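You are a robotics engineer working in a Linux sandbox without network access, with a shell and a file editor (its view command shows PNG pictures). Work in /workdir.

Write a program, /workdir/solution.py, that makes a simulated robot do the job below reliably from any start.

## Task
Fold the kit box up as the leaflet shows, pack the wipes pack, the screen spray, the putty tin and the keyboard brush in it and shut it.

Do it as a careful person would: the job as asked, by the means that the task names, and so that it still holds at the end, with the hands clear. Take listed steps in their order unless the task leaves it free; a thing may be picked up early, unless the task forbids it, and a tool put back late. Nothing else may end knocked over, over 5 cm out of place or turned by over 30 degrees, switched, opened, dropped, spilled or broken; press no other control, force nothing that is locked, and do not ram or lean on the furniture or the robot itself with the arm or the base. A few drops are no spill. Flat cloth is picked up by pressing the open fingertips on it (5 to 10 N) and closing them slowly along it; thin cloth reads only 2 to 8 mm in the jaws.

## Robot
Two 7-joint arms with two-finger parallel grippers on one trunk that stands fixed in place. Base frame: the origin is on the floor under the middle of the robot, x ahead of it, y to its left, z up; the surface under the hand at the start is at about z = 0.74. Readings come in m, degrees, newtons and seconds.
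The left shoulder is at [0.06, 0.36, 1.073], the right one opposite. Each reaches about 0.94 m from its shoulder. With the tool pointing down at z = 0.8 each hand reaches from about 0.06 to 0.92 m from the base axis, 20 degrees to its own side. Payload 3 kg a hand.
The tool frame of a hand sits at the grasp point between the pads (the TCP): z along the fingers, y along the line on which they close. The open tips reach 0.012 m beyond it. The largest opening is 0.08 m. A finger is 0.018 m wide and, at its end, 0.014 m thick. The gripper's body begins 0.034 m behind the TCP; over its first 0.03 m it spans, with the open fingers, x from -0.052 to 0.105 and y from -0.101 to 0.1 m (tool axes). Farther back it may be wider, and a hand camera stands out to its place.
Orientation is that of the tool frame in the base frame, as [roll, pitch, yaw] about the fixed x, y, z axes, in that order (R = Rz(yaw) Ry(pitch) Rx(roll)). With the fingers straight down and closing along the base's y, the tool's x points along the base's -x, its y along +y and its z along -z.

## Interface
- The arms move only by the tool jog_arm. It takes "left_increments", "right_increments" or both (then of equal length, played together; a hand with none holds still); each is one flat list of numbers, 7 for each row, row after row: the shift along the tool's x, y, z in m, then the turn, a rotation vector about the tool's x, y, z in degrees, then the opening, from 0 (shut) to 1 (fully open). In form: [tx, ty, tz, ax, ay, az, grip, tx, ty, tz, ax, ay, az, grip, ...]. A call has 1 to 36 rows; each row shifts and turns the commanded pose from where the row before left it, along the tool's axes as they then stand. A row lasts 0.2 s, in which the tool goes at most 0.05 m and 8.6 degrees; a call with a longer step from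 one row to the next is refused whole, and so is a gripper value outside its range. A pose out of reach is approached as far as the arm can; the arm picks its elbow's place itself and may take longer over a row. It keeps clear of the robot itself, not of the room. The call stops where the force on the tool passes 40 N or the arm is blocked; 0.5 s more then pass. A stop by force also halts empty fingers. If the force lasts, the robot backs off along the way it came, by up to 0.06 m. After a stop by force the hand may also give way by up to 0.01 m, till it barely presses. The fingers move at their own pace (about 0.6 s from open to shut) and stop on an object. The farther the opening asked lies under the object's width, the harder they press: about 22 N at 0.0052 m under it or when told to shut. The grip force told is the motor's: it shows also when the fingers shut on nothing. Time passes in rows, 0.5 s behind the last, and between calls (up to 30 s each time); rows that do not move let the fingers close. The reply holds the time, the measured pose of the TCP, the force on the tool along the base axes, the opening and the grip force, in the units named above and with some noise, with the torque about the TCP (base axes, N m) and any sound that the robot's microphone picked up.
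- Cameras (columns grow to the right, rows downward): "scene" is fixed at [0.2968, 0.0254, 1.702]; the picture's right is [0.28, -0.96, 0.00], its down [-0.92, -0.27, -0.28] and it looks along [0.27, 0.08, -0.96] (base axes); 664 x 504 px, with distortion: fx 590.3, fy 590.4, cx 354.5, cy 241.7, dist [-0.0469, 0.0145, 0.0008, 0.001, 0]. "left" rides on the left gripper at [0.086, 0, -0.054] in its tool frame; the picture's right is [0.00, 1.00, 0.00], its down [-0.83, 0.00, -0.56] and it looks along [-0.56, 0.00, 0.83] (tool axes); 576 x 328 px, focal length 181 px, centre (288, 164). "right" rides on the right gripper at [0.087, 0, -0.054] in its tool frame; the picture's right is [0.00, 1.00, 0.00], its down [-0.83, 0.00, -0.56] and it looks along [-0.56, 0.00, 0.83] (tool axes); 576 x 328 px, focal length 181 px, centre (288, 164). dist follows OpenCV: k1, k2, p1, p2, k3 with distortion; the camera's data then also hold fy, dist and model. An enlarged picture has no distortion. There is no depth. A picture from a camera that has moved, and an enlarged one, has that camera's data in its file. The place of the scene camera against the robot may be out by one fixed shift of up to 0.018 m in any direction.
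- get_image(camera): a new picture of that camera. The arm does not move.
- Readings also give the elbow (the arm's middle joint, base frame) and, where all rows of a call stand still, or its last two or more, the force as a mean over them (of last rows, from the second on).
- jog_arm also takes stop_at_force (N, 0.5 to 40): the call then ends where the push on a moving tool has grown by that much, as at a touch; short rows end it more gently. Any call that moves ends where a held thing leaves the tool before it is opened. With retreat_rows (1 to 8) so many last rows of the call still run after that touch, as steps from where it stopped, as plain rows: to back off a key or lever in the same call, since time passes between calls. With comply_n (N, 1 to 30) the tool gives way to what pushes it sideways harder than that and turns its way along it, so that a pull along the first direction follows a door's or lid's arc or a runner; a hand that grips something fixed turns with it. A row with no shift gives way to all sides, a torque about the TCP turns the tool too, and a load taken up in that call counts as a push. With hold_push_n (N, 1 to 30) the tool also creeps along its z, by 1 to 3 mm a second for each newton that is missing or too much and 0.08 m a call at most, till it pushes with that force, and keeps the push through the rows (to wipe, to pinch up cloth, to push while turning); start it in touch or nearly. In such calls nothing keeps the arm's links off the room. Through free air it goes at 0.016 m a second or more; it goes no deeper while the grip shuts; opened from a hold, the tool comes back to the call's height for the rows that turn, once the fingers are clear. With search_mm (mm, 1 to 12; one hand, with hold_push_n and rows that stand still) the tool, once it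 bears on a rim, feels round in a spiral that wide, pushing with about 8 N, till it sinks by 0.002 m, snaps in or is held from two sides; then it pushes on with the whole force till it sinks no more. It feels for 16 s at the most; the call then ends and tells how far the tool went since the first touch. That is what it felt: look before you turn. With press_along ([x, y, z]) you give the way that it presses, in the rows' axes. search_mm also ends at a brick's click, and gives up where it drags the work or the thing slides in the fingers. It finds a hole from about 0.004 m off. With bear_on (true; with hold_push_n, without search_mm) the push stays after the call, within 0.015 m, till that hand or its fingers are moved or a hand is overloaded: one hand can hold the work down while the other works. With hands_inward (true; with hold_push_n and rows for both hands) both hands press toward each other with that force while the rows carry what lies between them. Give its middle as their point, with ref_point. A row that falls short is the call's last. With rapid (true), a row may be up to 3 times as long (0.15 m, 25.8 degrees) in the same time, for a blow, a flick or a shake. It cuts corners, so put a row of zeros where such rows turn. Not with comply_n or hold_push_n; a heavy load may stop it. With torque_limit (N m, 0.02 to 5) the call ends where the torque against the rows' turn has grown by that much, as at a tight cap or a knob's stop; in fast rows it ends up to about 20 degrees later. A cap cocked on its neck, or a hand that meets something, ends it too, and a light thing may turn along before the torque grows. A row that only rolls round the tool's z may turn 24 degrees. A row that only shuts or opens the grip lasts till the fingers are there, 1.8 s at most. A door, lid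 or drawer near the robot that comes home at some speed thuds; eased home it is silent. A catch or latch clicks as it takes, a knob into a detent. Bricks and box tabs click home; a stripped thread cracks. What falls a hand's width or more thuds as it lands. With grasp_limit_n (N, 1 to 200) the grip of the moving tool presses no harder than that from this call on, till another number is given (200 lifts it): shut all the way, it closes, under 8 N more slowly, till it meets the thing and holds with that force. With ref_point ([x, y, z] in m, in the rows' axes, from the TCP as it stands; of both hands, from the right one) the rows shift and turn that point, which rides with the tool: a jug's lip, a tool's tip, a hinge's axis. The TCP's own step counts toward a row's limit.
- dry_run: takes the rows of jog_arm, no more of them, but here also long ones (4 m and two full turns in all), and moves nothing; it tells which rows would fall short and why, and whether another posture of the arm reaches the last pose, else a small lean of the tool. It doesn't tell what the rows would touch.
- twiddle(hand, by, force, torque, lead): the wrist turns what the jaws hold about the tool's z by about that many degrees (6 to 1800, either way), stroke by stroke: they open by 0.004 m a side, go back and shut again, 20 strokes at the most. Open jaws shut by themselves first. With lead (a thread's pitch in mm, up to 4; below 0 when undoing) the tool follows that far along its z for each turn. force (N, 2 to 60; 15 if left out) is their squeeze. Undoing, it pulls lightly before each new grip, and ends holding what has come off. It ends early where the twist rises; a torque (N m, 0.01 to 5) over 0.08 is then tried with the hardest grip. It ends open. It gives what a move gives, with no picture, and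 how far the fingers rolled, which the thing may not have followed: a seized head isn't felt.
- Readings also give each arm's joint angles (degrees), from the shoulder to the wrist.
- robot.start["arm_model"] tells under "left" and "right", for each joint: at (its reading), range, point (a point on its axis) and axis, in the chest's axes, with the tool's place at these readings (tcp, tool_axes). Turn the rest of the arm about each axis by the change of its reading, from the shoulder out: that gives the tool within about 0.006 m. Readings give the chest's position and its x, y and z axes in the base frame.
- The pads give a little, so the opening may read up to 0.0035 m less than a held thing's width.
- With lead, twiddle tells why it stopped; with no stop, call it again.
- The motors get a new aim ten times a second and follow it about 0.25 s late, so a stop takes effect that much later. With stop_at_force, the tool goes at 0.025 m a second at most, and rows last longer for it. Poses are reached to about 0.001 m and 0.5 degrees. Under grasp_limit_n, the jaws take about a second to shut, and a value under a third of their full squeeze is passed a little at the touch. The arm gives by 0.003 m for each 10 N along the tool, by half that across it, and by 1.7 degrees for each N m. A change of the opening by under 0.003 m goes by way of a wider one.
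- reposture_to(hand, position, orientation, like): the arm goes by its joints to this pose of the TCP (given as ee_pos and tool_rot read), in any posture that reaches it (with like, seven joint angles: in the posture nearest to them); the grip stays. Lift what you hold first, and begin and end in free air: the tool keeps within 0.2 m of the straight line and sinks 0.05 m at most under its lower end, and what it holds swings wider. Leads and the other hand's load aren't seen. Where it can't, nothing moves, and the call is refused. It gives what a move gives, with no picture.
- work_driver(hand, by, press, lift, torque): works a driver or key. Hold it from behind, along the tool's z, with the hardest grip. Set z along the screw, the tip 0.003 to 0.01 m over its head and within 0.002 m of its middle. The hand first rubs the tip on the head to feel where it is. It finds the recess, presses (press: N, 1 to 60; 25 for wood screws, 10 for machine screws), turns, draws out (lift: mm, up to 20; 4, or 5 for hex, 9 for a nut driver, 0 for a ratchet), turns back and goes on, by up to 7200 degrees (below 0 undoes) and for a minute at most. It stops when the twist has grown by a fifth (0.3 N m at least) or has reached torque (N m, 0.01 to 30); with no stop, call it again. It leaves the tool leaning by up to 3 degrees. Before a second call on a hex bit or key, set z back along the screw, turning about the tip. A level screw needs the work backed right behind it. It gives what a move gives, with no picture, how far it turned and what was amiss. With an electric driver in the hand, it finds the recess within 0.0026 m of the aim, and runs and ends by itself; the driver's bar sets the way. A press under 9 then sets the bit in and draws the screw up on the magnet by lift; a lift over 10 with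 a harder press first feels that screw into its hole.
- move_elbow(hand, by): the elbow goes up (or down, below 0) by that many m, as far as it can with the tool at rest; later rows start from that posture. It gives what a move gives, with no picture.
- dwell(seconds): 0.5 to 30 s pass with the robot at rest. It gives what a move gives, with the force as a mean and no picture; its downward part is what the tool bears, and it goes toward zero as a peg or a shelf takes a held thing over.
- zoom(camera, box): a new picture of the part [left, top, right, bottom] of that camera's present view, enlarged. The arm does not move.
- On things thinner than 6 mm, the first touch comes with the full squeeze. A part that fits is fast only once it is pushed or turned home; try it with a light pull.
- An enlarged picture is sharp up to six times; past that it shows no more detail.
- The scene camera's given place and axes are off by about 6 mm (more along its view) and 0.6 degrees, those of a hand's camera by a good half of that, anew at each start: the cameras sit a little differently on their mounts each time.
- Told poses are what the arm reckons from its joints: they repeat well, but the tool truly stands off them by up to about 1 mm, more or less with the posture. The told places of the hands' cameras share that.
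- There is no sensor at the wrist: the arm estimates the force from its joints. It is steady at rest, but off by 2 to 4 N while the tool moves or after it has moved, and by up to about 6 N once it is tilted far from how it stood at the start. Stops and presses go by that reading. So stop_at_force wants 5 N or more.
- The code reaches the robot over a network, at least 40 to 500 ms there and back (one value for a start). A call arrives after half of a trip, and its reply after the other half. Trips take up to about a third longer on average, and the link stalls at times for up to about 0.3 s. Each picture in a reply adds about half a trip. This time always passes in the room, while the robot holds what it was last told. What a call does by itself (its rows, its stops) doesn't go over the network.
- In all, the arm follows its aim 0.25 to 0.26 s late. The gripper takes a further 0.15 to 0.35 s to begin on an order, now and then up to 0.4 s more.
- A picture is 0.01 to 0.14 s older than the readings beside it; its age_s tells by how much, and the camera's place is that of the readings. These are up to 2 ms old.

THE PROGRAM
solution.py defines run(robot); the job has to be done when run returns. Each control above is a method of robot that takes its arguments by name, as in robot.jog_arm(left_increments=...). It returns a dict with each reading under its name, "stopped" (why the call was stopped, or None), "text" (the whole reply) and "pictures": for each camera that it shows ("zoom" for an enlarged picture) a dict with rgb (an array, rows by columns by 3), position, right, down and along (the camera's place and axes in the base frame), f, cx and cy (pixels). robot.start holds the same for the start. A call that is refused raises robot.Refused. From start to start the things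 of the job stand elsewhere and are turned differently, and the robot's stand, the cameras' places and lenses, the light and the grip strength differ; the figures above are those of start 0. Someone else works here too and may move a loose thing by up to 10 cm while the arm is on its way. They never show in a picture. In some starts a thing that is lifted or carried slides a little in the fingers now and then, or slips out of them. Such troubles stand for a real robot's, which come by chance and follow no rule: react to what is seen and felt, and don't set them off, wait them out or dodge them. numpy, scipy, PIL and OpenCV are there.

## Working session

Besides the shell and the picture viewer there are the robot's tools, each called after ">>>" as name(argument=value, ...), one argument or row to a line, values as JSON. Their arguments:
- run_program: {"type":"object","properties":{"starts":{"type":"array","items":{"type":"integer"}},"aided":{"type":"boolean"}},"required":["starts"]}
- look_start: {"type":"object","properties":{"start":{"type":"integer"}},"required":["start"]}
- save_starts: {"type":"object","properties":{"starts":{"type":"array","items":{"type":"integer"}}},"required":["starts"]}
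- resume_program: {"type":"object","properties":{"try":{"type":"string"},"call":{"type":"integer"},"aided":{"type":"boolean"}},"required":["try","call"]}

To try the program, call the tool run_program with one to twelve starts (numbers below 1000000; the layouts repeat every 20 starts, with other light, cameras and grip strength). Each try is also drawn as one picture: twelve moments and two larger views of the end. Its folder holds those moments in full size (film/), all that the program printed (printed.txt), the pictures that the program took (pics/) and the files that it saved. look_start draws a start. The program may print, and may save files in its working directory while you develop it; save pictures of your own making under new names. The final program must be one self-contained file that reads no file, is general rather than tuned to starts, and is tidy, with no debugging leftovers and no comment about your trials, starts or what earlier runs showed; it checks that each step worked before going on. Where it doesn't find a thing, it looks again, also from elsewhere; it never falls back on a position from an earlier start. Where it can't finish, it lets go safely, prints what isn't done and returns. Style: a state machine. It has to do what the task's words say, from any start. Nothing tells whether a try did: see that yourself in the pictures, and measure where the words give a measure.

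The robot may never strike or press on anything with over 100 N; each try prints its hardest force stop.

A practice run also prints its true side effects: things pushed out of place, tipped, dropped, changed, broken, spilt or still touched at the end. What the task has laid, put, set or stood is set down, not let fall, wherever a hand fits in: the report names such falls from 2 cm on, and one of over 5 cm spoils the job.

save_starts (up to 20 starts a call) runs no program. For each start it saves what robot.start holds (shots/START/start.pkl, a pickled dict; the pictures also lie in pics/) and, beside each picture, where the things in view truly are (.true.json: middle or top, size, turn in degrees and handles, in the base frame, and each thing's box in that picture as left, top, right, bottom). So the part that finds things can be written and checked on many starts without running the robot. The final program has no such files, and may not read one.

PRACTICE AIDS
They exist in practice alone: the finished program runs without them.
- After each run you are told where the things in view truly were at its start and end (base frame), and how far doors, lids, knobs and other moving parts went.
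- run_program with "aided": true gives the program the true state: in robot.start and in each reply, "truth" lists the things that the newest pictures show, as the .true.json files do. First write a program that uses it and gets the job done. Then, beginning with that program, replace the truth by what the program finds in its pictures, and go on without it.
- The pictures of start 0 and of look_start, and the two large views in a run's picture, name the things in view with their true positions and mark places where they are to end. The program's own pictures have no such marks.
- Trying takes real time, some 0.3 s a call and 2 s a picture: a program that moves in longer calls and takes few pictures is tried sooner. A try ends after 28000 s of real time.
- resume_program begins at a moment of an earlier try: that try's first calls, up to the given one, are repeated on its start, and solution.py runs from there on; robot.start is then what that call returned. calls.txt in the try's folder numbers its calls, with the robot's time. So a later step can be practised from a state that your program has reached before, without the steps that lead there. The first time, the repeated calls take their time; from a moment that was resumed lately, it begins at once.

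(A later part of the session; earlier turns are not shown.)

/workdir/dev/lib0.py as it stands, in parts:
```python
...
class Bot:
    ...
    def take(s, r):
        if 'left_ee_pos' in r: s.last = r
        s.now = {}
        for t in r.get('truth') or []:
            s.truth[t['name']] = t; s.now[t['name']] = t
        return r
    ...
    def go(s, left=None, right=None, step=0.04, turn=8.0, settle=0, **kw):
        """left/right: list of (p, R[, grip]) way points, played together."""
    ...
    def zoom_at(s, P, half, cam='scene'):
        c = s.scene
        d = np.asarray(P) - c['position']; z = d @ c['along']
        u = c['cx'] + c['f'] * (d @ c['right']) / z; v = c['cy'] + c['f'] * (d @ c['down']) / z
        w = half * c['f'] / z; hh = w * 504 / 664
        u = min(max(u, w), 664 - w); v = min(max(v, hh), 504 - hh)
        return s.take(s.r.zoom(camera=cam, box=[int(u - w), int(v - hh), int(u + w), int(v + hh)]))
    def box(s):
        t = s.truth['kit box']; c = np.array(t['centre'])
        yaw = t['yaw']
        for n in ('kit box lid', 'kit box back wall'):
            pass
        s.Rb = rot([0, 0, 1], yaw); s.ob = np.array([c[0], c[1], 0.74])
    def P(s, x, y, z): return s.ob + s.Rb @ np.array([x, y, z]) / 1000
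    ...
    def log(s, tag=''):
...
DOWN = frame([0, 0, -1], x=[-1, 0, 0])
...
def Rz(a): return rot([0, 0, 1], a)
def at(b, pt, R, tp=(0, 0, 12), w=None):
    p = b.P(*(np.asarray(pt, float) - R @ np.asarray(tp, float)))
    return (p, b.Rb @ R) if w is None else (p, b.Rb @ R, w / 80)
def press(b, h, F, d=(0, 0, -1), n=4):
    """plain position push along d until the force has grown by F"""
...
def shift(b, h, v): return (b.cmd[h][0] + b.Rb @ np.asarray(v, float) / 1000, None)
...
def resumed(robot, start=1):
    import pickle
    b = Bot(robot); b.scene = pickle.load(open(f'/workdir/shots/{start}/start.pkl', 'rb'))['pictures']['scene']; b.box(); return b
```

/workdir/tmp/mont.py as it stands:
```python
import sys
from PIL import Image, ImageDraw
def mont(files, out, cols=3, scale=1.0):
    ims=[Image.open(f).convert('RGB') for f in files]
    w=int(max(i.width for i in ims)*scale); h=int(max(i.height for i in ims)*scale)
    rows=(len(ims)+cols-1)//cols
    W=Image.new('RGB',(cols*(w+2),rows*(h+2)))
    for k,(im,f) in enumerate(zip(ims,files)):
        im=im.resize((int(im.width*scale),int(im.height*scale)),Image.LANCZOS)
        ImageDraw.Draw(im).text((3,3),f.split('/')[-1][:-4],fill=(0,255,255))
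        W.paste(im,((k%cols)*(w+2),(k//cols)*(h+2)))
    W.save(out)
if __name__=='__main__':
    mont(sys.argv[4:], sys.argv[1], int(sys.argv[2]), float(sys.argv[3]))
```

>>> resume_program(
  try="029_start1",
  call=77,
  aided=true,
)

```text
start 1: the program ran to its end; ended at 208 s after 6 calls; force stops 0; side effects: none; picture: runs/030_start1/film.png
truly, at the start (base frame, m): kit box middle [0.563, 0.041, 0.741], turned -6.0 degrees; wipes pack middle [0.794, 0.116, 0.75], turned 81.0 degrees; kit box inside top [0.563, 0.043, 0.743], turned -6.0 degrees; screen spray middle [0.781, 0.29, 0.75], turned 24.0 degrees; putty tin middle [0.743, -0.104, 0.75], turned -140.0 degrees; keyboard brush middle [0.803, -0.006, 0.749], turned -148.0 degrees; kit box inner wall middle [0.546, -0.122, 0.741], turned to 0.0 degrees (shut 90.0, open 0.0); kit box wall top middle [0.549, -0.095, 0.741], turned to -0.0 degrees (shut 90.0, open 0.0); kit box front wall middle [0.552, -0.067, 0.741], turned to -0.0 degrees (shut 90.0, open 0.0); kit box left front ear middle [0.449, -0.057, 0.741], turned to -0.0 degrees (shut 90.0, open 0.0); kit box lid middle [0.586, 0.252, 0.741], turned to 0.0 degrees (shut 90.0, open 0.0); kit box lid flap middle [0.596, 0.351, 0.741], turned to 0.0 degrees (shut 90.0, open 0.0); kit box right front ear middle [0.655, -0.079, 0.741], turned to -0.0 degrees (shut 90.0, open 0.0); kit box right lid wing middle [0.679, 0.246, 0.741], turned to 0.0 degrees (shut 90.0, open 0.0); kit box left lid wing middle [0.493, 0.265, 0.741], turned to 0.0 degrees (shut 90.0, open 0.0); kit box back wall middle [0.575, 0.149, 0.741], turned to -0.0 degrees (shut 90.0, open 0.0)
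truly, at the end (base frame, m): kit box middle [0.56, 0.036, 0.741], turned -6.0 degrees; wipes pack middle [0.794, 0.116, 0.75], turned 81.0 degrees; kit box inside top [0.56, 0.038, 0.743], turned -6.0 degrees; screen spray middle [0.781, 0.29, 0.75], turned 24.0 degrees; putty tin middle [0.743, -0.104, 0.75], turned -140.0 degrees; keyboard brush middle [0.803, -0.006, 0.749], turned -148.0 degrees; kit box wall top middle [0.552, -0.044, 0.791], turned to 76.1 degrees (shut 90.0, open 0.0); kit box front wall middle [0.551, -0.047, 0.766], turned to 89.6 degrees (shut 90.0, open 0.0); kit box inner wall middle [0.552, -0.04, 0.768], turned to 102.8 degrees (shut 90.0, open 0.0); kit box left front ear middle [0.502, -0.039, 0.767], turned to 89.6 degrees (shut 90.0, open 0.0); kit box left lid wing middle [0.489, 0.26, 0.742], turned to 1.2 degrees (shut 90.0, open 0.0); kit box right side middle [0.639, 0.028, 0.766], turned to 88.6 degrees (shut 90.0, open 0.0); kit box left side middle [0.481, 0.045, 0.766], turned to 88.6 degrees (shut 90.0, open 0.0); kit box lid flap middle [0.592, 0.346, 0.742], turned to 0.2 degrees (shut 90.0, open 0.0); folded teal t-shirt middle [0.614, -0.379, 0.769], turned -89.0 degrees; folded teal t-shirt middle [0.619, -0.372, 0.75], turned -91.0 degrees
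truly, parts that move: kit box inner wall turns from 90 (shut) to 0 (open) degrees: 0 at the start, 0 to 106 on the way, 102.8 at the end; kit box wall top turns from 90 (shut) to 0 (open) degrees: -0 at the start, -0 to 91 on the way, 76.1 at the end; kit box front wall turns from 90 (shut) to 0 (open) degrees: -0 at the start, -0 to 89.8 on the way, 89.6 at the end; kit box left front ear turns from 90 (shut) to 0 (open) degrees: -0 at the start, -0 to 89.6 on the way, 89.6 at the end; kit box lid turns from 90 (shut) to 0 (open) degrees: 0 at the start, -0.7 to 0 on the way, -0.5 at the end; kit box lid flap turns from 90 (shut) to 0 (open) degrees: 0 at the start, 0 to 0.2 on the way, 0.2 at the end; kit box right front ear turns from 90 (shut) to 0 (open) degrees: -0 at the start, -0 to 89.6 on the way, 89.6 at the end; kit box right lid wing turns from 90 (shut) to 0 (open) degrees: 0 at the start, 0 to 1.1 on the way, 1.1 at the end
': [0.56, 0.036, 0.741], 'size': [0.158, 0.168, 0.003], 'yaw': -6.0, 'tilt': 0, 'foot_top_z': [0.74, 0.743]}
{'name': 'wipes pack', 'centre': [0.794, 0.116, 0.75], 'size': [0.07, 0.046, 0.02], 'yaw': 81.0, 'tilt': 0, 'foot_top_z': [0.74, 0.76]}
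{'name': 'kit box inside', 'top': [0.56, 0.038, 0.743], 'size': [0.131, 0.131], 'yaw': -6.0}
{'name': 'screen spray', 'centre': [0.781, 0.29, 0.75], 'size': [0.03, 0.083, 0.02], 'yaw': 24.0, 'tilt': 0, 'foot_top_z': [0.74, 0.76]}
{'name': 'putty tin', 'centre': [0.743, -0.104, 0.75], 'size': [0.044, 0.044, 0.021], 'yaw': -140.0, 'tilt': 0, 'foot_top_z': [0.74, 0.761]}
{'name': 'keyboard brush', 'centre': [0.803, -0.006, 0.749], 'size': [0.06, 0.032, 0.018], 'yaw': -148.0, 'tilt': 0, 'foot_top_z': [0.74, 0.758]}
{'name': 'kit box wall top', 'centre': [0.552, -0.044, 0.791], 'moves': 'turns', 'axis': [-0.99, 0.1, 0.0], 'pivot': [0.551, -0.048, 0.791], 'now': 76.1, 'shut_open': [90.0, 0.0]}
{'name': 'kit box front wall', 'centre': [0.551, -0.047, 0.766], 'moves': 'turns', 'axis': [-0.99, 0.1, 0.0], 'pivot': [0.551, -0.047, 0.742], 'now': 89.6, 'shut_open': [90.0, 0.0]}
{'name': 'kit box inner wall', 'centre': [0.552, -0.04, 0.768], 'handles': [[0.552, -0.04, 0.752]], 'moves': 'turns', 'axis': [-0.99, 0.1, 0.0], 'pivot': [0.552, -0.041, 0.792], 'now': 102.8, 'shut_open': [90.0, 0.0]}
{'name': 'kit box left front ear', 'centre': [0.502, -0.039, 0.767], 'handles': [[0.524, -0.041, 0.757]], 'moves': 'turns', 'axis': [-0.03, 0.0, 1.0], 'pivot': [0.472, -0.036, 0.767], 'now': 89.6, 'shut_open': [90.0, 0.0]}
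{'name': 'kit box left lid wing', 'centre': [0.489, 0.26, 0.742], 'handles': [[0.476, 0.273, 0.742]], 'moves': 'turns', 'axis': [0.1, 0.99, 0.0], 'pivot': [0.508, 0.255, 0.742], 'now': 1.2, 'shut_open': [90.0, 0.0]}
{'name': 'kit box right side', 'centre': [0.639, 0.028, 0.766], 'moves': 'turns', 'axis': [-0.1, -0.99, 0.0], 'pivot': [0.639, 0.028, 0.741], 'now': 88.6, 'shut_open': [90.0, 0.0]}
{'name': 'kit box left side', 'centre': [0.481, 0.045, 0.766], 'moves': 'turns', 'axis': [0.1, 0.99, 0.0], 'pivot': [0.481, 0.045, 0.741], 'now': 88.6, 'shut_open': [90.0, 0.0]}
{'name': 'kit box lid flap', 'centre': [0.592, 0.346, 0.742], 'handles': [[0.593, 0.359, 0.742]], 'moves': 'turns', 'axis': [0.99, -0.1, 0.0], 'pivot': [0.59, 0.326, 0.741], 'now': 0.2, 'shut_open': [90.0, 0.0]}
{'name': 'folded teal t-shirt', 'centre': [0.619, -0.372, 0.75], 'size': [0.286, 0.372, 0.02], 'yaw': -91.0, 'tilt': 0, 'foot_top_z': [0.74, 0.76]}
```

```bash
cd /workdir; head -8 runs/030_start1/printed.txt | cut -c1-260; ls runs/030_start1/pics; python3 tmp/mont.py tmp/a.png 2 1 runs/030_start1/pics/*zoom.png
```

```text
start t=189 | L [ 27.5 135.9 120.5] F[-0.3 -1.5  0.7] w80 | R [-42.2 -80.5  19.8] F[ 0.5  0.9 -0.2] w9 | bw=0 fw=90 iw=104 lfe=90 ls=88 l=-0 rbe=-1 rs=89 wt=76 box[0. 0. 2.] yaw-6 tilt0
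opened t=191 | L [ 27.5 135.9 120.5] F[-0.4 -1.2  0.5] w80 | R [-42.1 -80.4  19.8] F[ 0.2  0.6 -0.4] w24 | fw=90 iw=103 lfe=90 ls=89 l=-0 rbe=-1 rs=89 wt=76 box[ 0.1 -1.   1. ] yaw-6 tilt0
off t=193 | L [ 27.6 135.8 120.5] F[-0.4 -0.5  0.3] w80 | R [-41.5 -79.6 117.4] F[-0.1 -0.3 -0.6] w24 | fw=90 iw=103 lfe=90 ls=89 l=-0 rbe=-1 rlw=1 wt=76 box[ 0.1 -1.   1. ] yaw-6 tilt0
10s t=204 | L [ 27.6 135.8 120.5] F[-1.1 -0.7  1.5] w80 | R [-41.4 -79.6 117.2] F[ 0.  -0.3 -0.1] w24 | fw=90 iw=103 lfe=90 ls=89 l=-0 rbe=-1 rlw=1 wt=76 box[ 0.1 -1.   1. ] yaw-6 tilt0
z t=207 | L [-150.5  299.7  211.5] F[ 0.9 -2.4  2. ] w80 | R [   0.7 -199.5  159.5] F[0.6 0.6 0.1] w24 | fw=90 iw=103 lfe=90 llw=1 ls=89 rfe=90 rs=89 wt=76 box[ 0.1 -1.   1. ] yaw-6 tilt0
z t=207 | L [-150.5  299.7  211.5] F[ 0.9 -2.4  2. ] w80 | R [   0.7 -199.5  159.5] F[0.6 0.6 0.1] w24 | fw=90 iw=103 lfe=90 llw=1 ls=89 rs=89 wt=76 box[ 0.1 -1.   1. ] yaw-6 tilt0
{'name': 'kit box', 'centre': [0.56, 0.036, 0.741], 'size': [0.158, 0.168, 0.003], 'yaw': -6.0, 'tilt': 0, 'foot_top_z': [0.74, 0.743]}
{'name': 'wipes pack', 'centre': [0.794, 0.116, 0.75], 'size': [0.07, 0.046, 0.02], 'yaw': 81.0, 'tilt': 0, 'foot_top_z': [0.74, 0.76]}
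117_zoom.json
117_zoom.png
118_zoom.json
118_zoom.png
```

View /workdir/tmp/a.png

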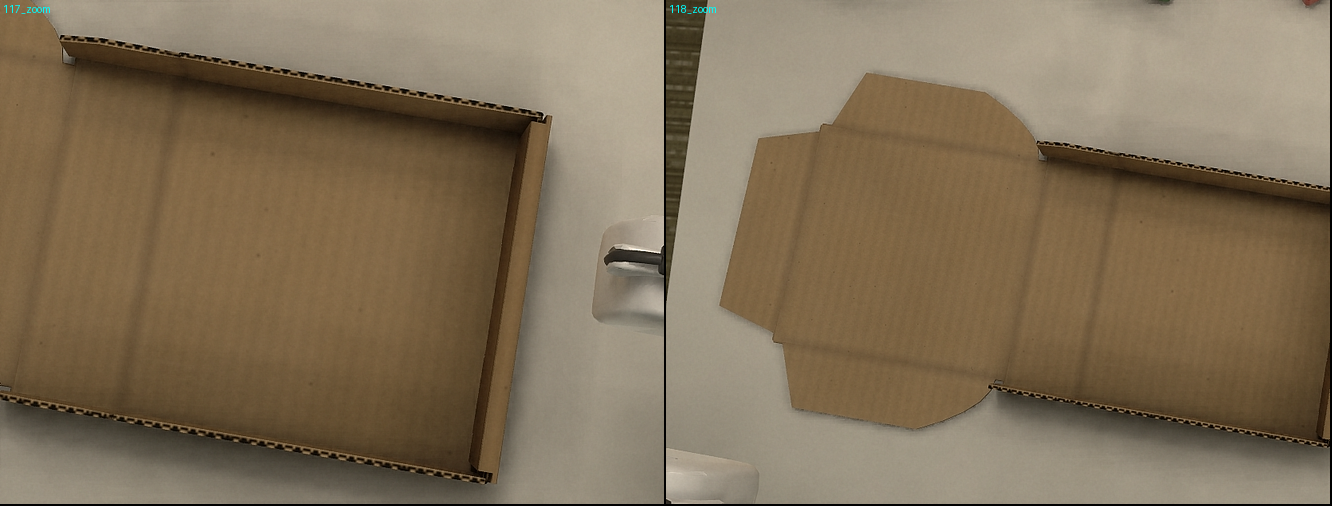

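```bash
cd /workdir; cat runs/030_start1/calls.txt | tail -8; cat > dev/e16.py <<'EOF'

def run(robot):
    b = resumed(robot)
    b.zoom_at(b.P(0, -60, 20), 0.1); b.box()
    T0 = Rz(90) @ DOWN
    b.go(right=[at(b, (0, -81, 100), DOWN, w=0), at(b, (0, -81, 56), DOWN)], settle=1); b.log('above')
    for F in (8, 8, 8):
        press(b, 'right', F); b.log('pressed')
    print(b.last['text'])
    b.go(right=shift(b, 'right', (0, 0, 40)), settle=1); b.log('off')
    b.go(right=[at(b, (0, -200, 150), DOWN)], left=[at(b, (0, 60, 150), Rz(90) @ DOWN), at(b, (0, 0, 60), Rz(90) @ DOWN)], settle=1)
    robot.get_image(camera='left')
    b.take(robot.zoom(camera='left', box=[168, 0, 408, 137]))
EOF
cat dev/lib0.py dev/e16.py > solution.py
```

```text
76 186.4 s jog_arm
77 188.9 s jog_arm
78 190.9 s jog_arm
79 192.6 s jog_arm
80 203.5 s dwell
81 206.9 s jog_arm
82 207.3 s zoom
83 207.8 s zoom
```

>>> resume_program(
  try="030_start1",
  call=81,
  aided=true,
)

```text
start 1: the program ran to its end; ended at 223 s after 10 calls; force stops 0; side effects: none; picture: runs/031_start1/film.png
truly, at the start (base frame, m): kit box middle [0.563, 0.041, 0.741], turned -6.0 degrees; wipes pack middle [0.794, 0.116, 0.75], turned 81.0 degrees; kit box inside top [0.563, 0.043, 0.743], turned -6.0 degrees; screen spray middle [0.781, 0.29, 0.75], turned 24.0 degrees; putty tin middle [0.743, -0.104, 0.75], turned -140.0 degrees; keyboard brush middle [0.803, -0.006, 0.749], turned -148.0 degrees; kit box inner wall middle [0.546, -0.122, 0.741], turned to 0.0 degrees (shut 90.0, open 0.0); kit box wall top middle [0.549, -0.095, 0.741], turned to -0.0 degrees (shut 90.0, open 0.0); kit box front wall middle [0.552, -0.067, 0.741], turned to -0.0 degrees (shut 90.0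, open 0.0); kit box left front ear middle [0.449, -0.057, 0.741], turned to -0.0 degrees (shut 90.0, open 0.0); kit box lid middle [0.586, 0.252, 0.741], turned to 0.0 degrees (shut 90.0, open 0.0); kit box lid flap middle [0.596, 0.351, 0.741], turned to 0.0 degrees (shut 90.0, open 0.0); kit box right front ear middle [0.655, -0.079, 0.741], turned to -0.0 degrees (shut 90.0, open 0.0); kit box right lid wing middle [0.679, 0.246, 0.741], turned to 0.0 degrees (shut 90.0, open 0.0); kit box left lid wing middle [0.493, 0.265, 0.741], turned to 0.0 degrees (shut 90.0, open 0.0); kit box back wall middle [0.575, 0.149, 0.741], turned to -0.0 degrees (shut 90.0, open 0.0)
truly, at the end (base frame, m): kit box middle [0.56, 0.036, 0.741], turned -6.0 degrees; wipes pack middle [0.794, 0.116, 0.75], turned 81.0 degrees; kit box inside top [0.561, 0.038, 0.743], turned -6.0 degrees; screen spray middle [0.781, 0.29, 0.75], turned 24.0 degrees; putty tin middle [0.743, -0.104, 0.75], turned -140.0 degrees; keyboard brush middle [0.803, -0.006, 0.749], turned -148.0 degrees; kit box wall top middle [0.552, -0.044, 0.791], turned to 85.5 degrees (shut 90.0, open 0.0); kit box inner wall middle [0.552, -0.041, 0.767], turned to 93.6 degrees (shut 90.0, open 0.0); kit box right side middle [0.639, 0.028, 0.766], turned to 89.0 degrees (shut 90.0, open 0.0); kit box left side middle [0.481, 0.044, 0.766], turned to 89.0 degrees (shut 90.0, open 0.0); kit box front wall middle [0.552, -0.048, 0.766], turned to 89.4 degrees (shut 90.0, open 0.0); kit box back wall middle [0.572, 0.144, 0.742], turned to 0.4 degrees (shut 90.0, open 0.0); kit box right back ear middle [0.651, 0.136, 0.766], turned to -0.9 degrees (shut 90.0, open 0.0); kit box left back ear middle [0.493, 0.152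, 0.766], turned to 0.3 degrees (shut 90.0, open 0.0); kit box lid middle [0.582, 0.247, 0.742], turned to -0.5 degrees (shut 90.0, open 0.0); kit box right lid wing middle [0.675, 0.241, 0.742], turned to 1.1 degrees (shut 90.0, open 0.0)
truly, parts that move: kit box inner wall turns from 90 (shut) to 0 (open) degrees: 0 at the start, 0 to 104.5 on the way, 93.6 at the end; kit box wall top turns from 90 (shut) to 0 (open) degrees: -0 at the start, -0 to 85.5 on the way, 85.5 at the end; kit box front wall turns from 90 (shut) to 0 (open) degrees: -0 at the start, -0 to 90.6 on the way, 89.4 at the end; kit box left front ear turns from 90 (shut) to 0 (open) degrees: -0 at the start, -0 to 90.8 on the way, 89.6 at the end; kit box lid turns from 90 (shut) to 0 (open) degrees: 0 at the start, -0.5 to 0 on the way, -0.5 at the end; kit box lid flap turns from 90 (shut) to 0 (open) degrees: 0 at the start, 0 to 0.2 on the way, 0.2 at the end; kit box right front ear turns from 90 (shut) to 0 (open) degrees: -0 at the start, -0 to 90.8 on the way, 89.6 at the end; kit box right lid wing turns from 90 (shut) to 0 (open) degrees: 0 at the start, 0 to 1.1 on the way, 1.1 at the end
above t=210 | L [-150.7  300.4  211.9] F[-0.6 -1.2  0.5] w80 | R [  0.2 -81.2  67.3] F[0.8 0.1 0.4] w0 | fw=90 iw=103 lfe=90 ls=89 rbe=-1 rfe=90 rs=89 wt=76 box[0. 0. 1.] yaw-6 tilt0
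   ! ['heard: click, click']
pressed t=213 | L [-150.9  300.4  211.9] F[-0.7 -0.8  1.1] w80 | R [  0.4 -80.9  65.1] F[-1.7 -1.8  7. ] w0 | fw=90 iw=99 lfe=90 ls=89 rbe=-1 rfe=90 rs=89 wt=80 box[-0.1  1.   1. ] yaw-6 tilt0
pressed t=215 | L [-151.   300.4  212.1] F[-0.5 -0.6  0.6] w80 | R [  0.7 -79.9  64.7] F[-4.7 -2.3 14.5] w0 | fw=90 iw=98 lfe=91 ls=89 rbe=-1 rfe=91 rs=89 wt=80 box[0.9 1.1 1. ] yaw-6 tilt0
pressed t=217 | L [-151.1  300.3  212.2] F[-0.4 -0.3  0.6] w80 | R [  0.7 -79.6  64.1] F[-5.4 -4.1 22.2] w0 | fw=91 iw=94 lfe=91 ls=89 rbe=-1 rfe=91 rs=89 wt=85 box[0.9 1.1 1. ] yaw-6 tilt0
t: 216.8
left_ee_pos: [0.4411, 0.3505, 0.9522]
left_tool_rot: [179.9, 0.1, 173.9]
left_ft_force: [-0.4, -0.3, 0.6]
left_mean force: [-0.37, -0.46, 0.57]
left_wrist_torque: [0.0, -0.01, -0.06]
left_width: 0.08
left_grasp_force: 0.0
left_joint angles: [-5.3, -17.8, 7.2, 157.5, 3.3, 40.1, -7.0]
left_elbow: [0.0429, 0.3479, 1.399]
right_ee_pos: [0.5524, -0.0432, 0.8041]
right_tool_rot: [179.7, 0.0, 174.0]
right_ft_force: [-5.8, -3.5, 22.2]
right_mean force: [-6.0, -3.54, 22.26]
right_wrist_torque: [-0.16, 0.12, 0.13]
right_width: 0.0
right_grasp_force: 16.3
right_joint angles: [35.7, 31.0, -2.8, 118.9, 3.4, 30.0, 36.2]
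right_elbow: [0.252, -0.2269, 1.301]
right joints allow a turn about the tool's z of: [120.0, -280.0]
chest position: [-0.0005, -0.0001, 1.073]
chest axes: [[1.0, 0.0, 0.0005], [0.0, 1.0, 0.0], [-0.0005, 0.0, 1.0]]
stops so far: 1, the hardest at 47 N
off t=218 | L [-150.7  300.4  211.9] F[-0.  -0.5  0.2] w80 | R [  0.6 -81.3  92.9] F[ 0.   0.7 -0.1] w0 | fw=89 iw=94 lfe=90 ls=89 rbe=-1 rfe=90 rs=89 wt=86 box[0. 0. 1.] yaw-6 tilt0
```

```bash
cd /workdir; cat runs/031_start1/calls.txt | tail -10; ls runs/031_start1/pics; python3 tmp/mont.py tmp/a.png 2 1 runs/031_start1/pics/*left.png $(ls runs/031_start1/pics/*zoom.png | tail -1)
```

```text
82 207.3 s zoom
83 209.8 s jog_arm
84 211.6 s jog_arm
85 213.1 s jog_arm
86 215.0 s jog_arm
87 216.8 s jog_arm
88 218.1 s jog_arm
89 222.2 s jog_arm
90 222.5 s get_image
91 223.1 s zoom
117_zoom.json
117_zoom.png
126_left.json
126_left.png
127_zoom.json
127_zoom.png
```

View /workdir/tmp/a.png

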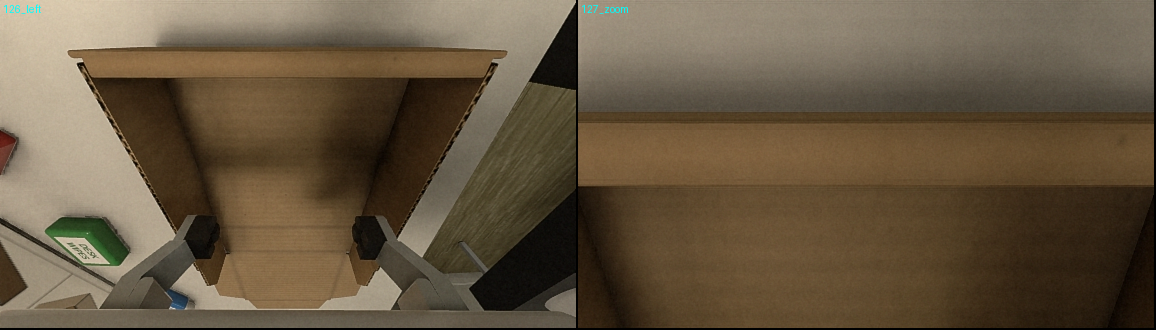

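```bash
cd /workdir; ls runs; for e in 4 5; do echo == e$e; cat dev/e$e.py | cut -c1-220; done; for r in 005 006 007 008 009 010; do echo == $r; cat runs/${r}_start*/printed.txt | cut -c1-200 | head -14; done
```

```text
002_start1
003_start1
004_start1
005_start1
006_start1
007_start1
008_start1
009_start1
010_start1
011_start1
012_start1
013_start1
014_start1
015_start1
016_start1
017_start1
018_start1
019_start1
020_start1
021_start1
022_start1
023_start1
024_start1
025_start1
026_start1
027_start1
028_start1
029_start1
030_start1
031_start1
== e4
def run(robot):
    b = Bot(robot); b.Rb = rot([0, 0, 1], -6); b.ob = np.array([0.563, 0.041, 0.74])
    Y = 50
    def toe(x, z, beta):
        c, s_ = cs(beta)
        R = b.F([s_, 0, -c], x=[1, 0, 0])
        return (b.P(-x, Y, z) - R @ [0.0088, 0, 0.012], R)
    b.log('start'); z = 0.3
    ang = lambda: b.now['kit box left side']['now']
    pts = [toe(130, z, 0)] * 10
    for a, be in ((4, 8), (8, 16), (12, 24), (16, 26), (22, 26), (27, 26)):
        c, s_ = cs(a)
        pts.append(toe(130 - 49.5 * (1 - c), z + 49.5 * s_ * 0.9, be))
    b.go(left=pts, step=0.001, turn=3, hold_push_n=16, press_along=[1, 0, 0], bear_on=True); b.log('pry')
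    p = b.B(b.pose('left')[0])
    b.go(left=(b.P(*(p + [18, 0, 3])), None), step=0.006, settle=2); b.log('in')
    b.go(left=toe(135, 14, 20), step=0.005, settle=2); b.log('back')
    if ang() < 15: return
    def at(a, r=35):
        c, s_ = cs(a)
        return toe(-b.B(b.now['kit box']['centre'])[0] + 78.8 + r * c + 1.5 * s_, max(13, 1.5 + r * s_ - 1.5 * c), 20)
    for top in (90, 120, 150):
        for a in range(45, top + 1, 15):
            b.go(left=at(a), step=0.004, settle=2)
            if a > top - 16: b.log(f'arc {a}')
        b.go(left=[at(a) for a in range(top, 44, -15)] + [toe(135, 13, 20)], step=0.005, settle=2); b.log('back')
        b.take(robot.dwell(seconds=20)); b.log('dwell')
== e5
def run(robot):
    b = Bot(robot); b.scene = robot.start['pictures']['scene']; b.box()
    b.zoom_at(b.P(0, 0, 0), 0.14)
    c, s_ = cs(33)
    RH = b.F([0, -s_, -c], x=[0, 1, 0])
    for sg in (-1, 1):
        name = 'kit box left side' if sg < 0 else 'kit box right side'
        ang = lambda: b.now[name]['now']
        Y = -25; W = 40; E = W / 2 + 10
        def toe(x, z, beta=0, psi=0, lift=0):
            """x: distance of the leading toe from the middle, z: height of the lower toe"""
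            R = rot([0, 0, 1], psi) @ rot([1, 0, 0], math.degrees(math.asin(lift / 2 / E))) @ rot([0, 1, 0], sg * beta) @ frame([0, 0, -1], x=[-1, 0, 0])
            T = np.array([R @ [8.6 * sg, e, 12] for e in (-E, E)])
            return (b.P(sg * (x - (sg * T[:, 0]).min()), Y, z - T[:, 2].min()), b.Rb @ R, W / 80)
        b.go(left=[(b.P(0, 120, 150), RH, 1), (b.P(-sg * 10, 35, 21), RH, 1)], right=[(b.P(sg * 100, -60, 150), None, W / 80), toe(140, 100)], settle=2)
        psi = 5 * sg
        b.go(left=(b.P(-sg * 10, 35, 5), RH), step=0.001, stop_at_force=5)
        b.go(left=[(None, None)] * 8, hold_push_n=20, bear_on=True, press_along=list(RH.T @ [0, 0, -1]))
        r = b.go(right=toe(133, 3, 0, psi)); print(r['left_joint angles'], r['right_joint angles'])
        b.take(robot.zoom(camera='right', box=[100, 0, 476, 214])); b.log('ready')
        if name not in b.now: b.zoom_at(b.P(sg * 100, 0, 0), 0.08)
        b.go(right=toe(133, -5, 0, psi), step=0.001, stop_at_force=5)
        z0 = b.B(b.pose('right')[0])[2] - 12 + 0.1
        b.go(right=toe(131, z0, 0, psi), settle=2); f0 = b.Rb.T @ b.force('right'); b.log('up')
        dx = 7.0; dz = 0.0
        def step(tag, th, z, beta, psi, lift, F):
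            nonlocal dx, dz
            x = 78.8 + 49.5 * cs(th)[0]
            if beta: x -= max(0, 49.5 * cs(th)[1] - z) * math.tan(math.radians(beta))
            want = toe(x, z0 + z, beta, psi, lift)
            b.go(right=toe(x - dx, z0 + z + dz, beta, psi, lift), step=0.002, turn=3, settle=2); b.log(tag)
            dz += 0.8 * (want[0][2] - b.pose('right')[0][2]) * 1000
            if F: dx += 0.5 * (F - sg * (b.Rb.T @ b.force('right') - f0)[0])
        step('press', 0, 0, 0, psi, 0, 9)
        step('press', 0, 0, 0, psi, 0, 9)
        step('lift', 7, 0, 0, psi, 6.5, 9)
        step('swap', 7, 0, 0, -psi, 6.5, 9)
        step('level', 7, 0, 0, -psi, 0, 9)
        step('square', 7, 0, 0, 0, 0, 9)
        step('a10', 10, 3, 10, 0, 0, 9)
        step('a15', 15, 6, 20, 0, 0, 9)
        step('a22', 22, 9, 22, 0, 0, 8)
        step('a35', 35, 14, 22, 0, 0, 0)
        step('a45', 45, 18, 22, 0, 0, 0)
        b.go(right=toe(145, 15, 15), step=0.005, settle=2); b.log('back')
        b.go(right=toe(145, 100, 0), left=(b.P(-sg * 10, 35, 30), RH), settle=2); b.log('off')
== 005
ready t=5 | L [ 0.1 70.  30.1] F[ 1.6 -1.1  0.4] w80 | R [150.1 -64.8  29.5] F[ 0.4 -0.4  0.9] w0 |  box[0. 0. 1.] yaw-6 tilt0
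R up t=13 | L [ 2.4 67.  17.5] F[-2.   5.5 24.9] w80 | R [140.1 -64.7  12.5] F[0.3 0.4 0.6] w0 |  box[ 2.2 -1.8  1. ] yaw-6 tilt0
press t=15 | L [ 2.5 66.8 17.3] F[-2.2  5.3 25.2] w80 | R [138.  -66.2  12.9] F[ 6.1 -1.4  1.2] w0 | rs=0 box[ 2.3 -2.8  1. ] yaw-6 tilt0
lift t=17 | L [ 2.4 66.6 17.3] F[-1.7  5.3 25.2] w80 | R [137.5 -66.7  15. ] F[ 4.5 -1.1  0.2] w0 | rs=3 box[ 1.3 -2.9  1. ] yaw-6 tilt0
lift t=18 | L [ 2.4 66.5 17.3] F[-1.3  5.2 25.1] w80 | R [137.1 -66.2  18.2] F[ 4.6 -0.3 -1.9] w0 | rs=5 box[ 1.3 -2.9  1. ] yaw-7 tilt0
lift t=20 | L [ 2.2 66.1 17.5] F[-3.   5.1 25.2] w80 | R [134.7 -65.   21.3] F[ 0.6 -0.5 -0.5] w0 | rs=1 box[ 1.3 -2.9  1. ] yaw-7 tilt0
lift t=21 | L [ 2.3 66.  17.5] F[-3.1  4.8 25. ] w80 | R [129.1 -65.1  24.2] F[ 0.2 -0.1  0. ] w0 | rs=1 box[ 1.4 -3.9  1. ] yaw-7 tilt0
away t=24 | L [ 2.3 65.9 17.5] F[-3.   4.3 25.1] w80 | R [159.1 -65.5  60.4] F[ 1.2 -0.6  0.5] w0 | rs=1 box[ 1.4 -3.9  1. ] yaw-7 tilt0
dwell t=30 | L [ 2.4 65.8 17.5] F[-2.7  4.1 25. ] w80 | R [159.2 -65.4  60.5] F[ 1.4 -0.8  0.5] w0 | rs=1 box[ 1.4 -3.9  1. ] yaw-7 tilt0
== 006
ready t=5 | L [ 0.4 69.9 30.1] F[ 1.6 -1.1  0.2] w80 | R [149.6 -60.   29.9] F[ 0.3 -0.2  0.7] w0 |  box[0. 0. 1.] yaw-6 tilt0
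   ! ['stops so far: 1, the hardest at 40 N', 'stopped in row 5 (right hand): the force on the tool passed its limit at 40 N (the readings are from after the stop); the commanded pose is now the measu
   ! ['stops so far: 1, the hardest at 40 N']
R up t=13 | L [ 1.7 69.3 17.9] F[ 0.5 -0.1  3.3] w80 | R [139.3 -58.9  12.3] F[0.2 0.  0.8] w0 |  box[2.  0.2 1. ] yaw-6 tilt0
   ! ['stops so far: 1, the hardest at 40 N']
press t=15 | L [ 1.2 70.  17.8] F[-1.5  1.   3.7] w80 | R [121.4 -60.3  12.2] F[ 3.5 -1.3  1.3] w0 |  box[-10.8   6.9   1. ] yaw-11 tilt0
   ! ['stops so far: 1, the hardest at 40 N']
lift t=16 | L [ 1.1 69.9 17.8] F[-0.7  1.3  3.3] w80 | R [117.7 -59.9  12.9] F[ 2.8 -1.6  0. ] w0 | rs=1 box[-13.    8.7   1. ] yaw-12 tilt0
   ! ['stops so far: 1, the hardest at 40 N']
lift t=18 | L [ 1.  69.8 17.8] F[-0.9  1.7  2.8] w80 | R [113.4 -59.2  15.8] F[ 2.3 -0.9 -1.3] w0 | rs=2 box[-16.3  11.4   1. ] yaw-14 tilt0
   ! ['stops so far: 1, the hardest at 40 N']
lift t=19 | L [ 1.2 69.7 17.8] F[-1.7  1.2  1.9] w80 | R [108.8 -58.7  18.3] F[ 0.9 -1.2  0.1] w0 | rs=1 box[-19.4  12.    1. ] yaw-15 tilt0
   ! ['stops so far: 1, the hardest at 40 N']
lift t=20 | L [ 1.2 69.6 17.8] F[-2.2  0.8  2.5] w80 | R [100.8 -59.8  20.3] F[ 0.4  0.  -0.5] w0 | rs=1 box[-19.4  12.    1. ] yaw-15 tilt0
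== 007
ready t=5 | L [ 0.4 70.1 21.3] F[ 1.7 -1.1  0.2] w80 | R [145.  -60.1  14.3] F[ 0.3 -0.3  0.8] w0 |  box[0. 0. 1.] yaw-6 tilt0
R up t=14 | L [ 1.1 69.8 17.4] F[-5.4 -0.1 28.5] w80 | R [140.  -60.1  12.8] F[-1.5  0.2  1.3] w0 |  box[1.  0.1 1. ] yaw-6 tilt0
press t=16 | L [ 0.6 69.4 17.4] F[-6.4 -0.1 29.3] w80 | R [134.5 -62.   13.6] F[10.5 -1.2  1.1] w0 | rs=2 box[-1.  -0.1  1. ] yaw-7 tilt0
lift t=17 | L [ 0.6 69.7 17.2] F[-7.1  0.9 27.7] w80 | R [134.1 -62.6  15.2] F[12.1 -3.1  0.2] w0 | rs=3 box[-1.  -0.1  1. ] yaw-7 tilt0
lift t=18 | L [ 0.6 69.7 17.2] F[-7.1  0.9 27.7] w80 | R [133.6 -62.3  17.1] F[11.6 -2.3 -0.8] w0 | rs=6 box[-1.  -0.1  1. ] yaw-7 tilt0
lift t=20 | L [ 0.6 69.7 17.2] F[-7.6  0.6 27.8] w80 | R [133.5 -62.4  19.3] F[11.1 -2.2 -1.1] w0 | rs=8 box[-2.  -0.2  1. ] yaw-7 tilt0
lift t=21 | L [ 0.6 69.6 17.2] F[-7.7  0.4 27. ] w80 | R [132.9 -62.   21.4] F[11.5 -2.5 -1.1] w0 | rs=10 box[-2.  -0.2  1. ] yaw-7 tilt0
lift t=22 | L [ 0.5 69.6 17.2] F[-7.6  0.4 26.9] w80 | R [132.3 -61.8  23.6] F[10.6 -1.5 -1. ] w0 | rs=12 box[-2.  -0.2  1. ] yaw-7 tilt0
lift t=24 | L [ 0.5 69.5 17.2] F[-7.6 -0.1 26.7] w80 | R [131.6 -61.8  25.2] F[11.6 -1.2 -1. ] w0 | rs=13 box[-2.  -0.2  1. ] yaw-7 tilt0
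lift t=25 | L [ 0.7 69.6 17.2] F[-7.  -0.1 27.4] w80 | R [128.5 -60.   26.9] F[1.3 0.  0.7] w0 |  box[-2.  -0.2  1. ] yaw-7 tilt0
away t=28 | L [ 1.2 69.4 17.6] F[-5.3 -0.2 26.4] w80 | R [160.1 -59.6  60.1] F[ 0.3 -0.3 -0.3] w0 |  box[-1.  -0.1  1. ] yaw-7 tilt0
dwell t=34 | L [ 1.4 69.4 17.6] F[-4.9 -0.6 26.5] w80 | R [160.1 -59.5  60.1] F[ 0.4 -0.4 -0.2] w0 |  box[0. 0. 1.] yaw-7 tilt0
== 008
ready t=5 | L [-24.8  75.2  21.3] F[ 1.9 -1.3  0.1] w80 | R [144.7 -65.2  14.6] F[ 0.6 -0.2  0.9] w0 |  box[0. 0. 1.] yaw-6 tilt0
R up t=14 | L [-24.3  74.9  17.5] F[-4.3 -1.  27.9] w80 | R [139.5 -64.8  12.7] F[-1.2  0.2  1.4] w0 |  box[1.  0.1 1. ] yaw-6 tilt0
press t=16 | L [-24.6  74.5  17.5] F[-4.7 -0.2 28.6] w80 | R [134.3 -67.7  12.9] F[10.4 -3.4  1.3] w0 | rs=1 box[-1.  -0.1  1. ] yaw-7 tilt0
lift t=18 | L [-24.7  74.5  17.5] F[-5.7  0.9 26.5] w80 | R [133.7 -68.2  16.5] F[12.  -3.1 -1.2] w0 | rs=5 box[-1.  -0.1  1. ] yaw-7 tilt0
lift t=19 | L [-24.8  74.5  17.5] F[-7.1  0.9 29.1] w80 | R [132.7 -68.1  20.5] F[11.5 -3.3 -0.9] w0 | rs=9 box[-2.  -0.2  1. ] yaw-7 tilt0
lift t=21 | L [-24.8  74.4  17.5] F[-7.5  0.6 29. ] w80 | R [131.7 -67.5  24.8] F[10.6 -2.7 -1.3] w0 | rs=12 box[-1.9 -1.2  1. ] yaw-7 tilt0
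lift t=23 | L [-24.7  74.5  17.5] F[-6.   0.8 28.1] w80 | R [124.8 -64.5  28.6] F[0.4 0.4 0.1] w0 |  box[-1.9 -1.2  1. ] yaw-7 tilt0
push 118 t=25 | L [-24.5  74.4  17.5] F[-5.2  0.3 28.2] w80 | R [117.9 -65.2  28.7] F[1.4 0.2 0.7] w0 |  box[-1.  -0.1  1. ] yaw-7 tilt0
push 110 t=27 | L [-24.3  74.5  17.5] F[-4.8  0.1 28.7] w80 | R [109.9 -65.2  28.1] F[ 1.2 -1.5  1.2] w0 |  box[-1.  -0.1  1. ] yaw-7 tilt0
push 100 t=29 | L [-24.3  74.5  17.5] F[-4.6 -0.1 28. ] w80 | R [ 99.9 -64.9  28.6] F[ 0.8 -0.7  0.4] w0 |  box[-1.  -0.1  1. ] yaw-7 tilt0
push 89 t=32 | L [-24.2  74.5  17.5] F[-4.6 -0.3 28.3] w80 | R [ 89.2 -64.4  28.6] F[ 1.2 -0.6  0.8] w0 |  box[-1.  -0.1  1. ] yaw-7 tilt0
back t=35 | L [-24.1  74.5  17.5] F[-4.2 -1.  28.2] w80 | R [134.6 -64.8  28.3] F[ 0.5  1.2 -0.1] w0 |  box[-1.  -0.1  1. ] yaw-7 tilt0
dwell t=46 | L [-23.9  74.5  17.5] F[-4.3 -0.6 28.3] w80 | R [134.7 -64.7  28.4] F[0.4 0.8 0.4] w0 |  box[0. 0. 1.] yaw-7 tilt0
again t=50 | L [-23.8  74.4  17.5] F[-4.  -0.  28.6] w80 | R [109.7 -65.   39.9] F[ 0.8 -1.1  0.2] w0 |  box[0. 0. 1.] yaw-7 tilt0
== 009
ready t=8 | L [-143.    10.5   15.1] F[-0.4 -0.4 -0.6] w0 | R [142.7 -10.1  14.8] F[ 0.  -0.3  0.3] w0 |  box[0. 0. 1.] yaw-6 tilt0
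[26.7, 27.0, 9.1, 140.5, -17.4, 13.6, 46.0] [15.0, 63.7, 22.2, 69.8, -26.0, 51.4, -131.7]
near t=14 | L [-139.    10.2   12.3] F[-1.2 -2.3 -0.3] w0 | R [138.6 -10.   12.3] F[-0.6 -0.2  1.4] w0 |  box[0. 0. 1.] yaw-6 tilt0
135 t=16 | L [-136.     9.8   12.3] F[-4.9 -1.2  1. ] w0 | R [137.2 -10.8  12.7] F[4.1 0.3 0.7] w0 |  box[1.  0.1 2. ] yaw-6 tilt0
133 t=18 | L [-136.    10.1   12.3] F[-8.8 -0.2  2.7] w0 | R [136.6 -11.2  14.2] F[ 9.9 -0.4  0.2] w0 |  box[0. 0. 3.] yaw-6 tilt0
a5 t=19 | L [-136.1   10.6   14.9] F[-10.1  -0.5  -0.9] w0 | R [136.8 -11.3  17.6] F[ 9.  -0.8  0.3] w0 | bw=-1 box[0. 0. 5.] yaw-7 tilt1
a10 t=21 | L [-136.5   10.6   17.7] F[-11.3  -0.5  -0.9] w0 | R [136.2 -11.8  21. ] F[ 9.9 -0.3 -0.6] w0 | bw=-1 box[0. 0. 9.] yaw-7 tilt1
a15 t=23 | L [-136.     9.7   21.4] F[-13.    0.2  -0.7] w0 | R [136.3 -12.3  26.2] F[11.8 -0.1  0. ] w0 | bw=-1 box[ 0.1 -1.  13. ] yaw-7 tilt1
a20 t=24 | L [-135.6   10.4   25.1] F[-15.1  -0.8  -1.6] w0 | R [136.8 -12.2  29.8] F[14.6 -0.7  0.3] w0 | bw=-1 box[ 1.   0.1 17. ] yaw-7 tilt1
a30 t=26 | L [-135.3   10.7   31.1] F[-21.5   1.   -0.5] w0 | R [136.5 -14.   38.6] F[21.8 -2.7  1.2] w0 | bw=-1 box[ 1.1 -0.9 24. ] yaw-7 tilt2
== 010
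[27.7, 24.3, 3.6, 145.9, -8.7, 10.3, -146.3] [14.2, 40.9, 18.6, 115.4, 52.6, 15.0, -107.3]
ready t=8 | L [-143.3   65.2   15.6] F[-0.7 -0.2  2.1] w0 | R [ 25.2 -69.9  20.8] F[ 0.   0.5 -0.6] w80 |  box[0. 0. 1.] yaw-6 tilt0
up t=16 | L [-138.9   65.2   12.7] F[-0.1 -0.6  1. ] w0 | R [ 25.9 -70.2  17.5] F[-7.6 -2.7 24.7] w80 |  box[1.  0.1 1. ] yaw-6 tilt0
press t=18 | L [-133.6   65.7   12.2] F[-8.4  0.9  2.5] w0 | R [ 27.3 -70.   17.5] F[-2.4 -1.  24.1] w80 |  box[2.  0.2 1. ] yaw-6 tilt0
a4 t=20 | L [-134.1   66.    13.7] F[-7.2  0.7  0.7] w0 | R [ 28.1 -70.1  17.5] F[-1.  -0.8 23.6] w80 | ls=3 box[3.9 1.4 1. ] yaw-7 tilt0
a8 t=22 | L [-134.4   65.8   14.8] F[-5.6  0.7 -1.5] w0 | R [ 28.6 -70.1  17.5] F[-0.5  0.  25.3] w80 | ls=5 box[4.9 1.5 1. ] yaw-7 tilt0
a12 t=24 | L [-132.7   65.5   15.9] F[-0.4 -1.3 -0.7] w0 | R [ 28.8 -70.2  17.3] F[-0.   0.2 25.9] w80 |  box[4.9 1.5 1. ] yaw-7 tilt0
a16 t=26 | L [-132.5   65.4   17. ] F[-0.1 -1.8 -0.5] w0 | R [ 28.8 -70.2  17.3] F[-0.1 -0.1 25.7] w80 |  box[4.9 1.5 1. ] yaw-7 tilt0
a22 t=28 | L [-132.    64.5   18.4] F[-1.1 -1.1 -1.9] w0 | R [ 28.8 -70.1  17.3] F[ 0.2 -0.2 25.8] w80 |  box[4.9 1.5 1. ] yaw-7 tilt0
a30 t=30 | L [-128.2   64.2   23.7] F[-1.3 -0.7 -1.7] w0 | R [ 28.8 -70.1  17.3] F[ 0.3 -0.2 25.8] w80 |  box[4.9 1.5 1. ] yaw-7 tilt0
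```

```bash
cd /workdir; cat runs/030_start1/pics/118_zoom.json; echo; cat > tmp/rect.py <<'EOF'
import sys, json, numpy as np, cv2, math
def rect(png, c, yaw, x0, x1, y0, y1, z, s=4):
    cam = json.load(open(png[:-4] + '.json')); im = cv2.imread(png)
    ys, xs = np.meshgrid(np.arange(y0, y1, 1 / s), np.arange(x0, x1, 1 / s))
    cy, sy = math.cos(math.radians(yaw)), math.sin(math.radians(yaw))
    P = np.stack([c[0] + (cy * xs - sy * ys) / 1000, c[1] + (sy * xs + cy * ys) / 1000, np.full_like(xs, 0.74 + z / 1000)], -1) - cam['position']
    d = P @ cam['along']; u = cam['cx'] + cam['f'] * (P @ cam['right']) / d; v = cam['cy'] + cam['f'] * (P @ cam['down']) / d
    o = cv2.remap(im, u.astype('f4'), v.astype('f4'), cv2.INTER_CUBIC)
    for y in range(int(math.ceil(y0 / 10) * 10), y1, 10):
        for x in range(int(math.ceil(x0 / 10) * 10), x1, 10):
            cv2.circle(o, (int((y - y0) * s), int((x - x0) * s)), 1, (255, 255, 0) if x % 50 or y % 50 else (0, 0, 255), -1 if x % 50 or y % 50 else 2)
    for y in range(int(math.ceil(y0 / 50) * 50), y1, 50): cv2.putText(o, str(y), (int((y - y0) * s), 12), 0, 0.45, (255, 255, 0))
    for x in range(int(math.ceil(x0 / 50) * 50), x1, 50): cv2.putText(o, str(x), (2, int((x - x0) * s)), 0, 0.45, (255, 255, 0))
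    return o
if __name__ == '__main__':
    a = sys.argv
    cv2.imwrite('tmp/a.png', rect(a[1], [float(a[2]), float(a[3])], float(a[4]), *map(int, a[5:9]), float(a[9]), float(a[10])))
EOF
python3 tmp/rect.py runs/030_start1/pics/118_zoom.png 0.560 0.036 -6 -130 130 60 350 3 3.5
```

```text
{"position": [0.4821, 0.0321, 1.6952], "right": [0.0629, -0.998, 0.0], "down": [-0.9811, -0.0619, -0.1836], "along": [0.1832, 0.0116, -0.983], "f": 1401.5, "cx": 558.2, "cy": 147.1, "age_s": 0.045}
```

View /workdir/tmp/a.png

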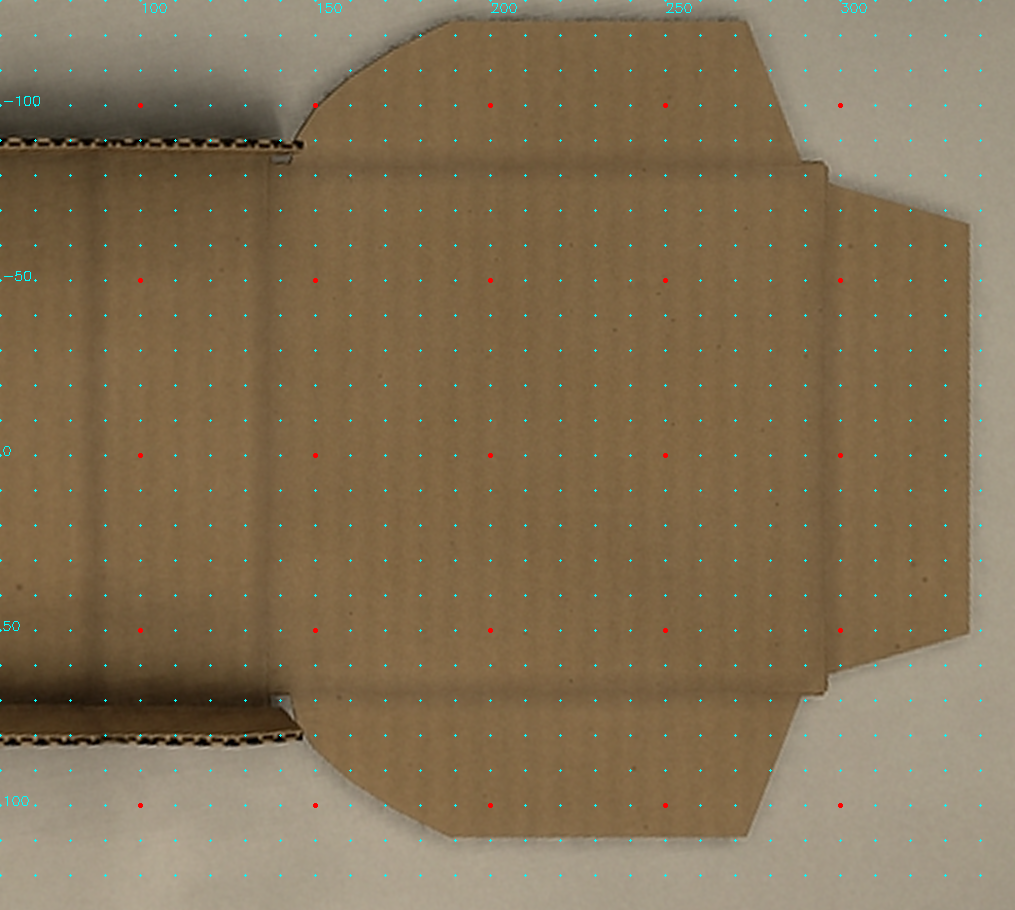

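```bash
cd /workdir; cat > tmp/top.py <<'EOF'
import pickle, json, numpy as np, cv2, glob
tiles = []
for s in range(20):
    st = pickle.load(open(f'shots/{s}/start.pkl', 'rb')); c = st['pictures']['scene']
    ys, xs = np.meshgrid(np.arange(0.6, -0.5, -0.0035), np.arange(1.0, 0.15, -0.0035))
    P = np.stack([xs, ys, np.full_like(xs, 0.74)], -1) - c['position']
    d = P @ c['along']; a = P @ c['right'] / d; b = P @ c['down'] / d
    k = c.get('dist', [0] * 5); r2 = a * a + b * b; f = 1 + k[0] * r2 + k[1] * r2 * r2
    o = cv2.remap(np.ascontiguousarray(c['rgb'][..., ::-1]), (c['cx'] + c['f'] * a * f).astype('f4'), (c['cy'] + c['f'] * b * f).astype('f4'), cv2.INTER_LINEAR)
    for x in (0.3, 0.5, 0.7): 
        for y in (-0.2, 0, 0.2, 0.4): cv2.circle(o, (int((0.6 - y) / 0.0035), int((1 - x) / 0.0035)), 2 if y else 3, (255, 255, 0), -1)
    cv2.putText(o, str(s), (4, 18), 0, 0.6, (0, 255, 255), 2); tiles.append(o)
cv2.imwrite('tmp/a.png', np.vstack([np.hstack(tiles[i:i + 5]) for i in range(0, 20, 5)]))
EOF
python3 tmp/top.py
```

```text
(no output)
```

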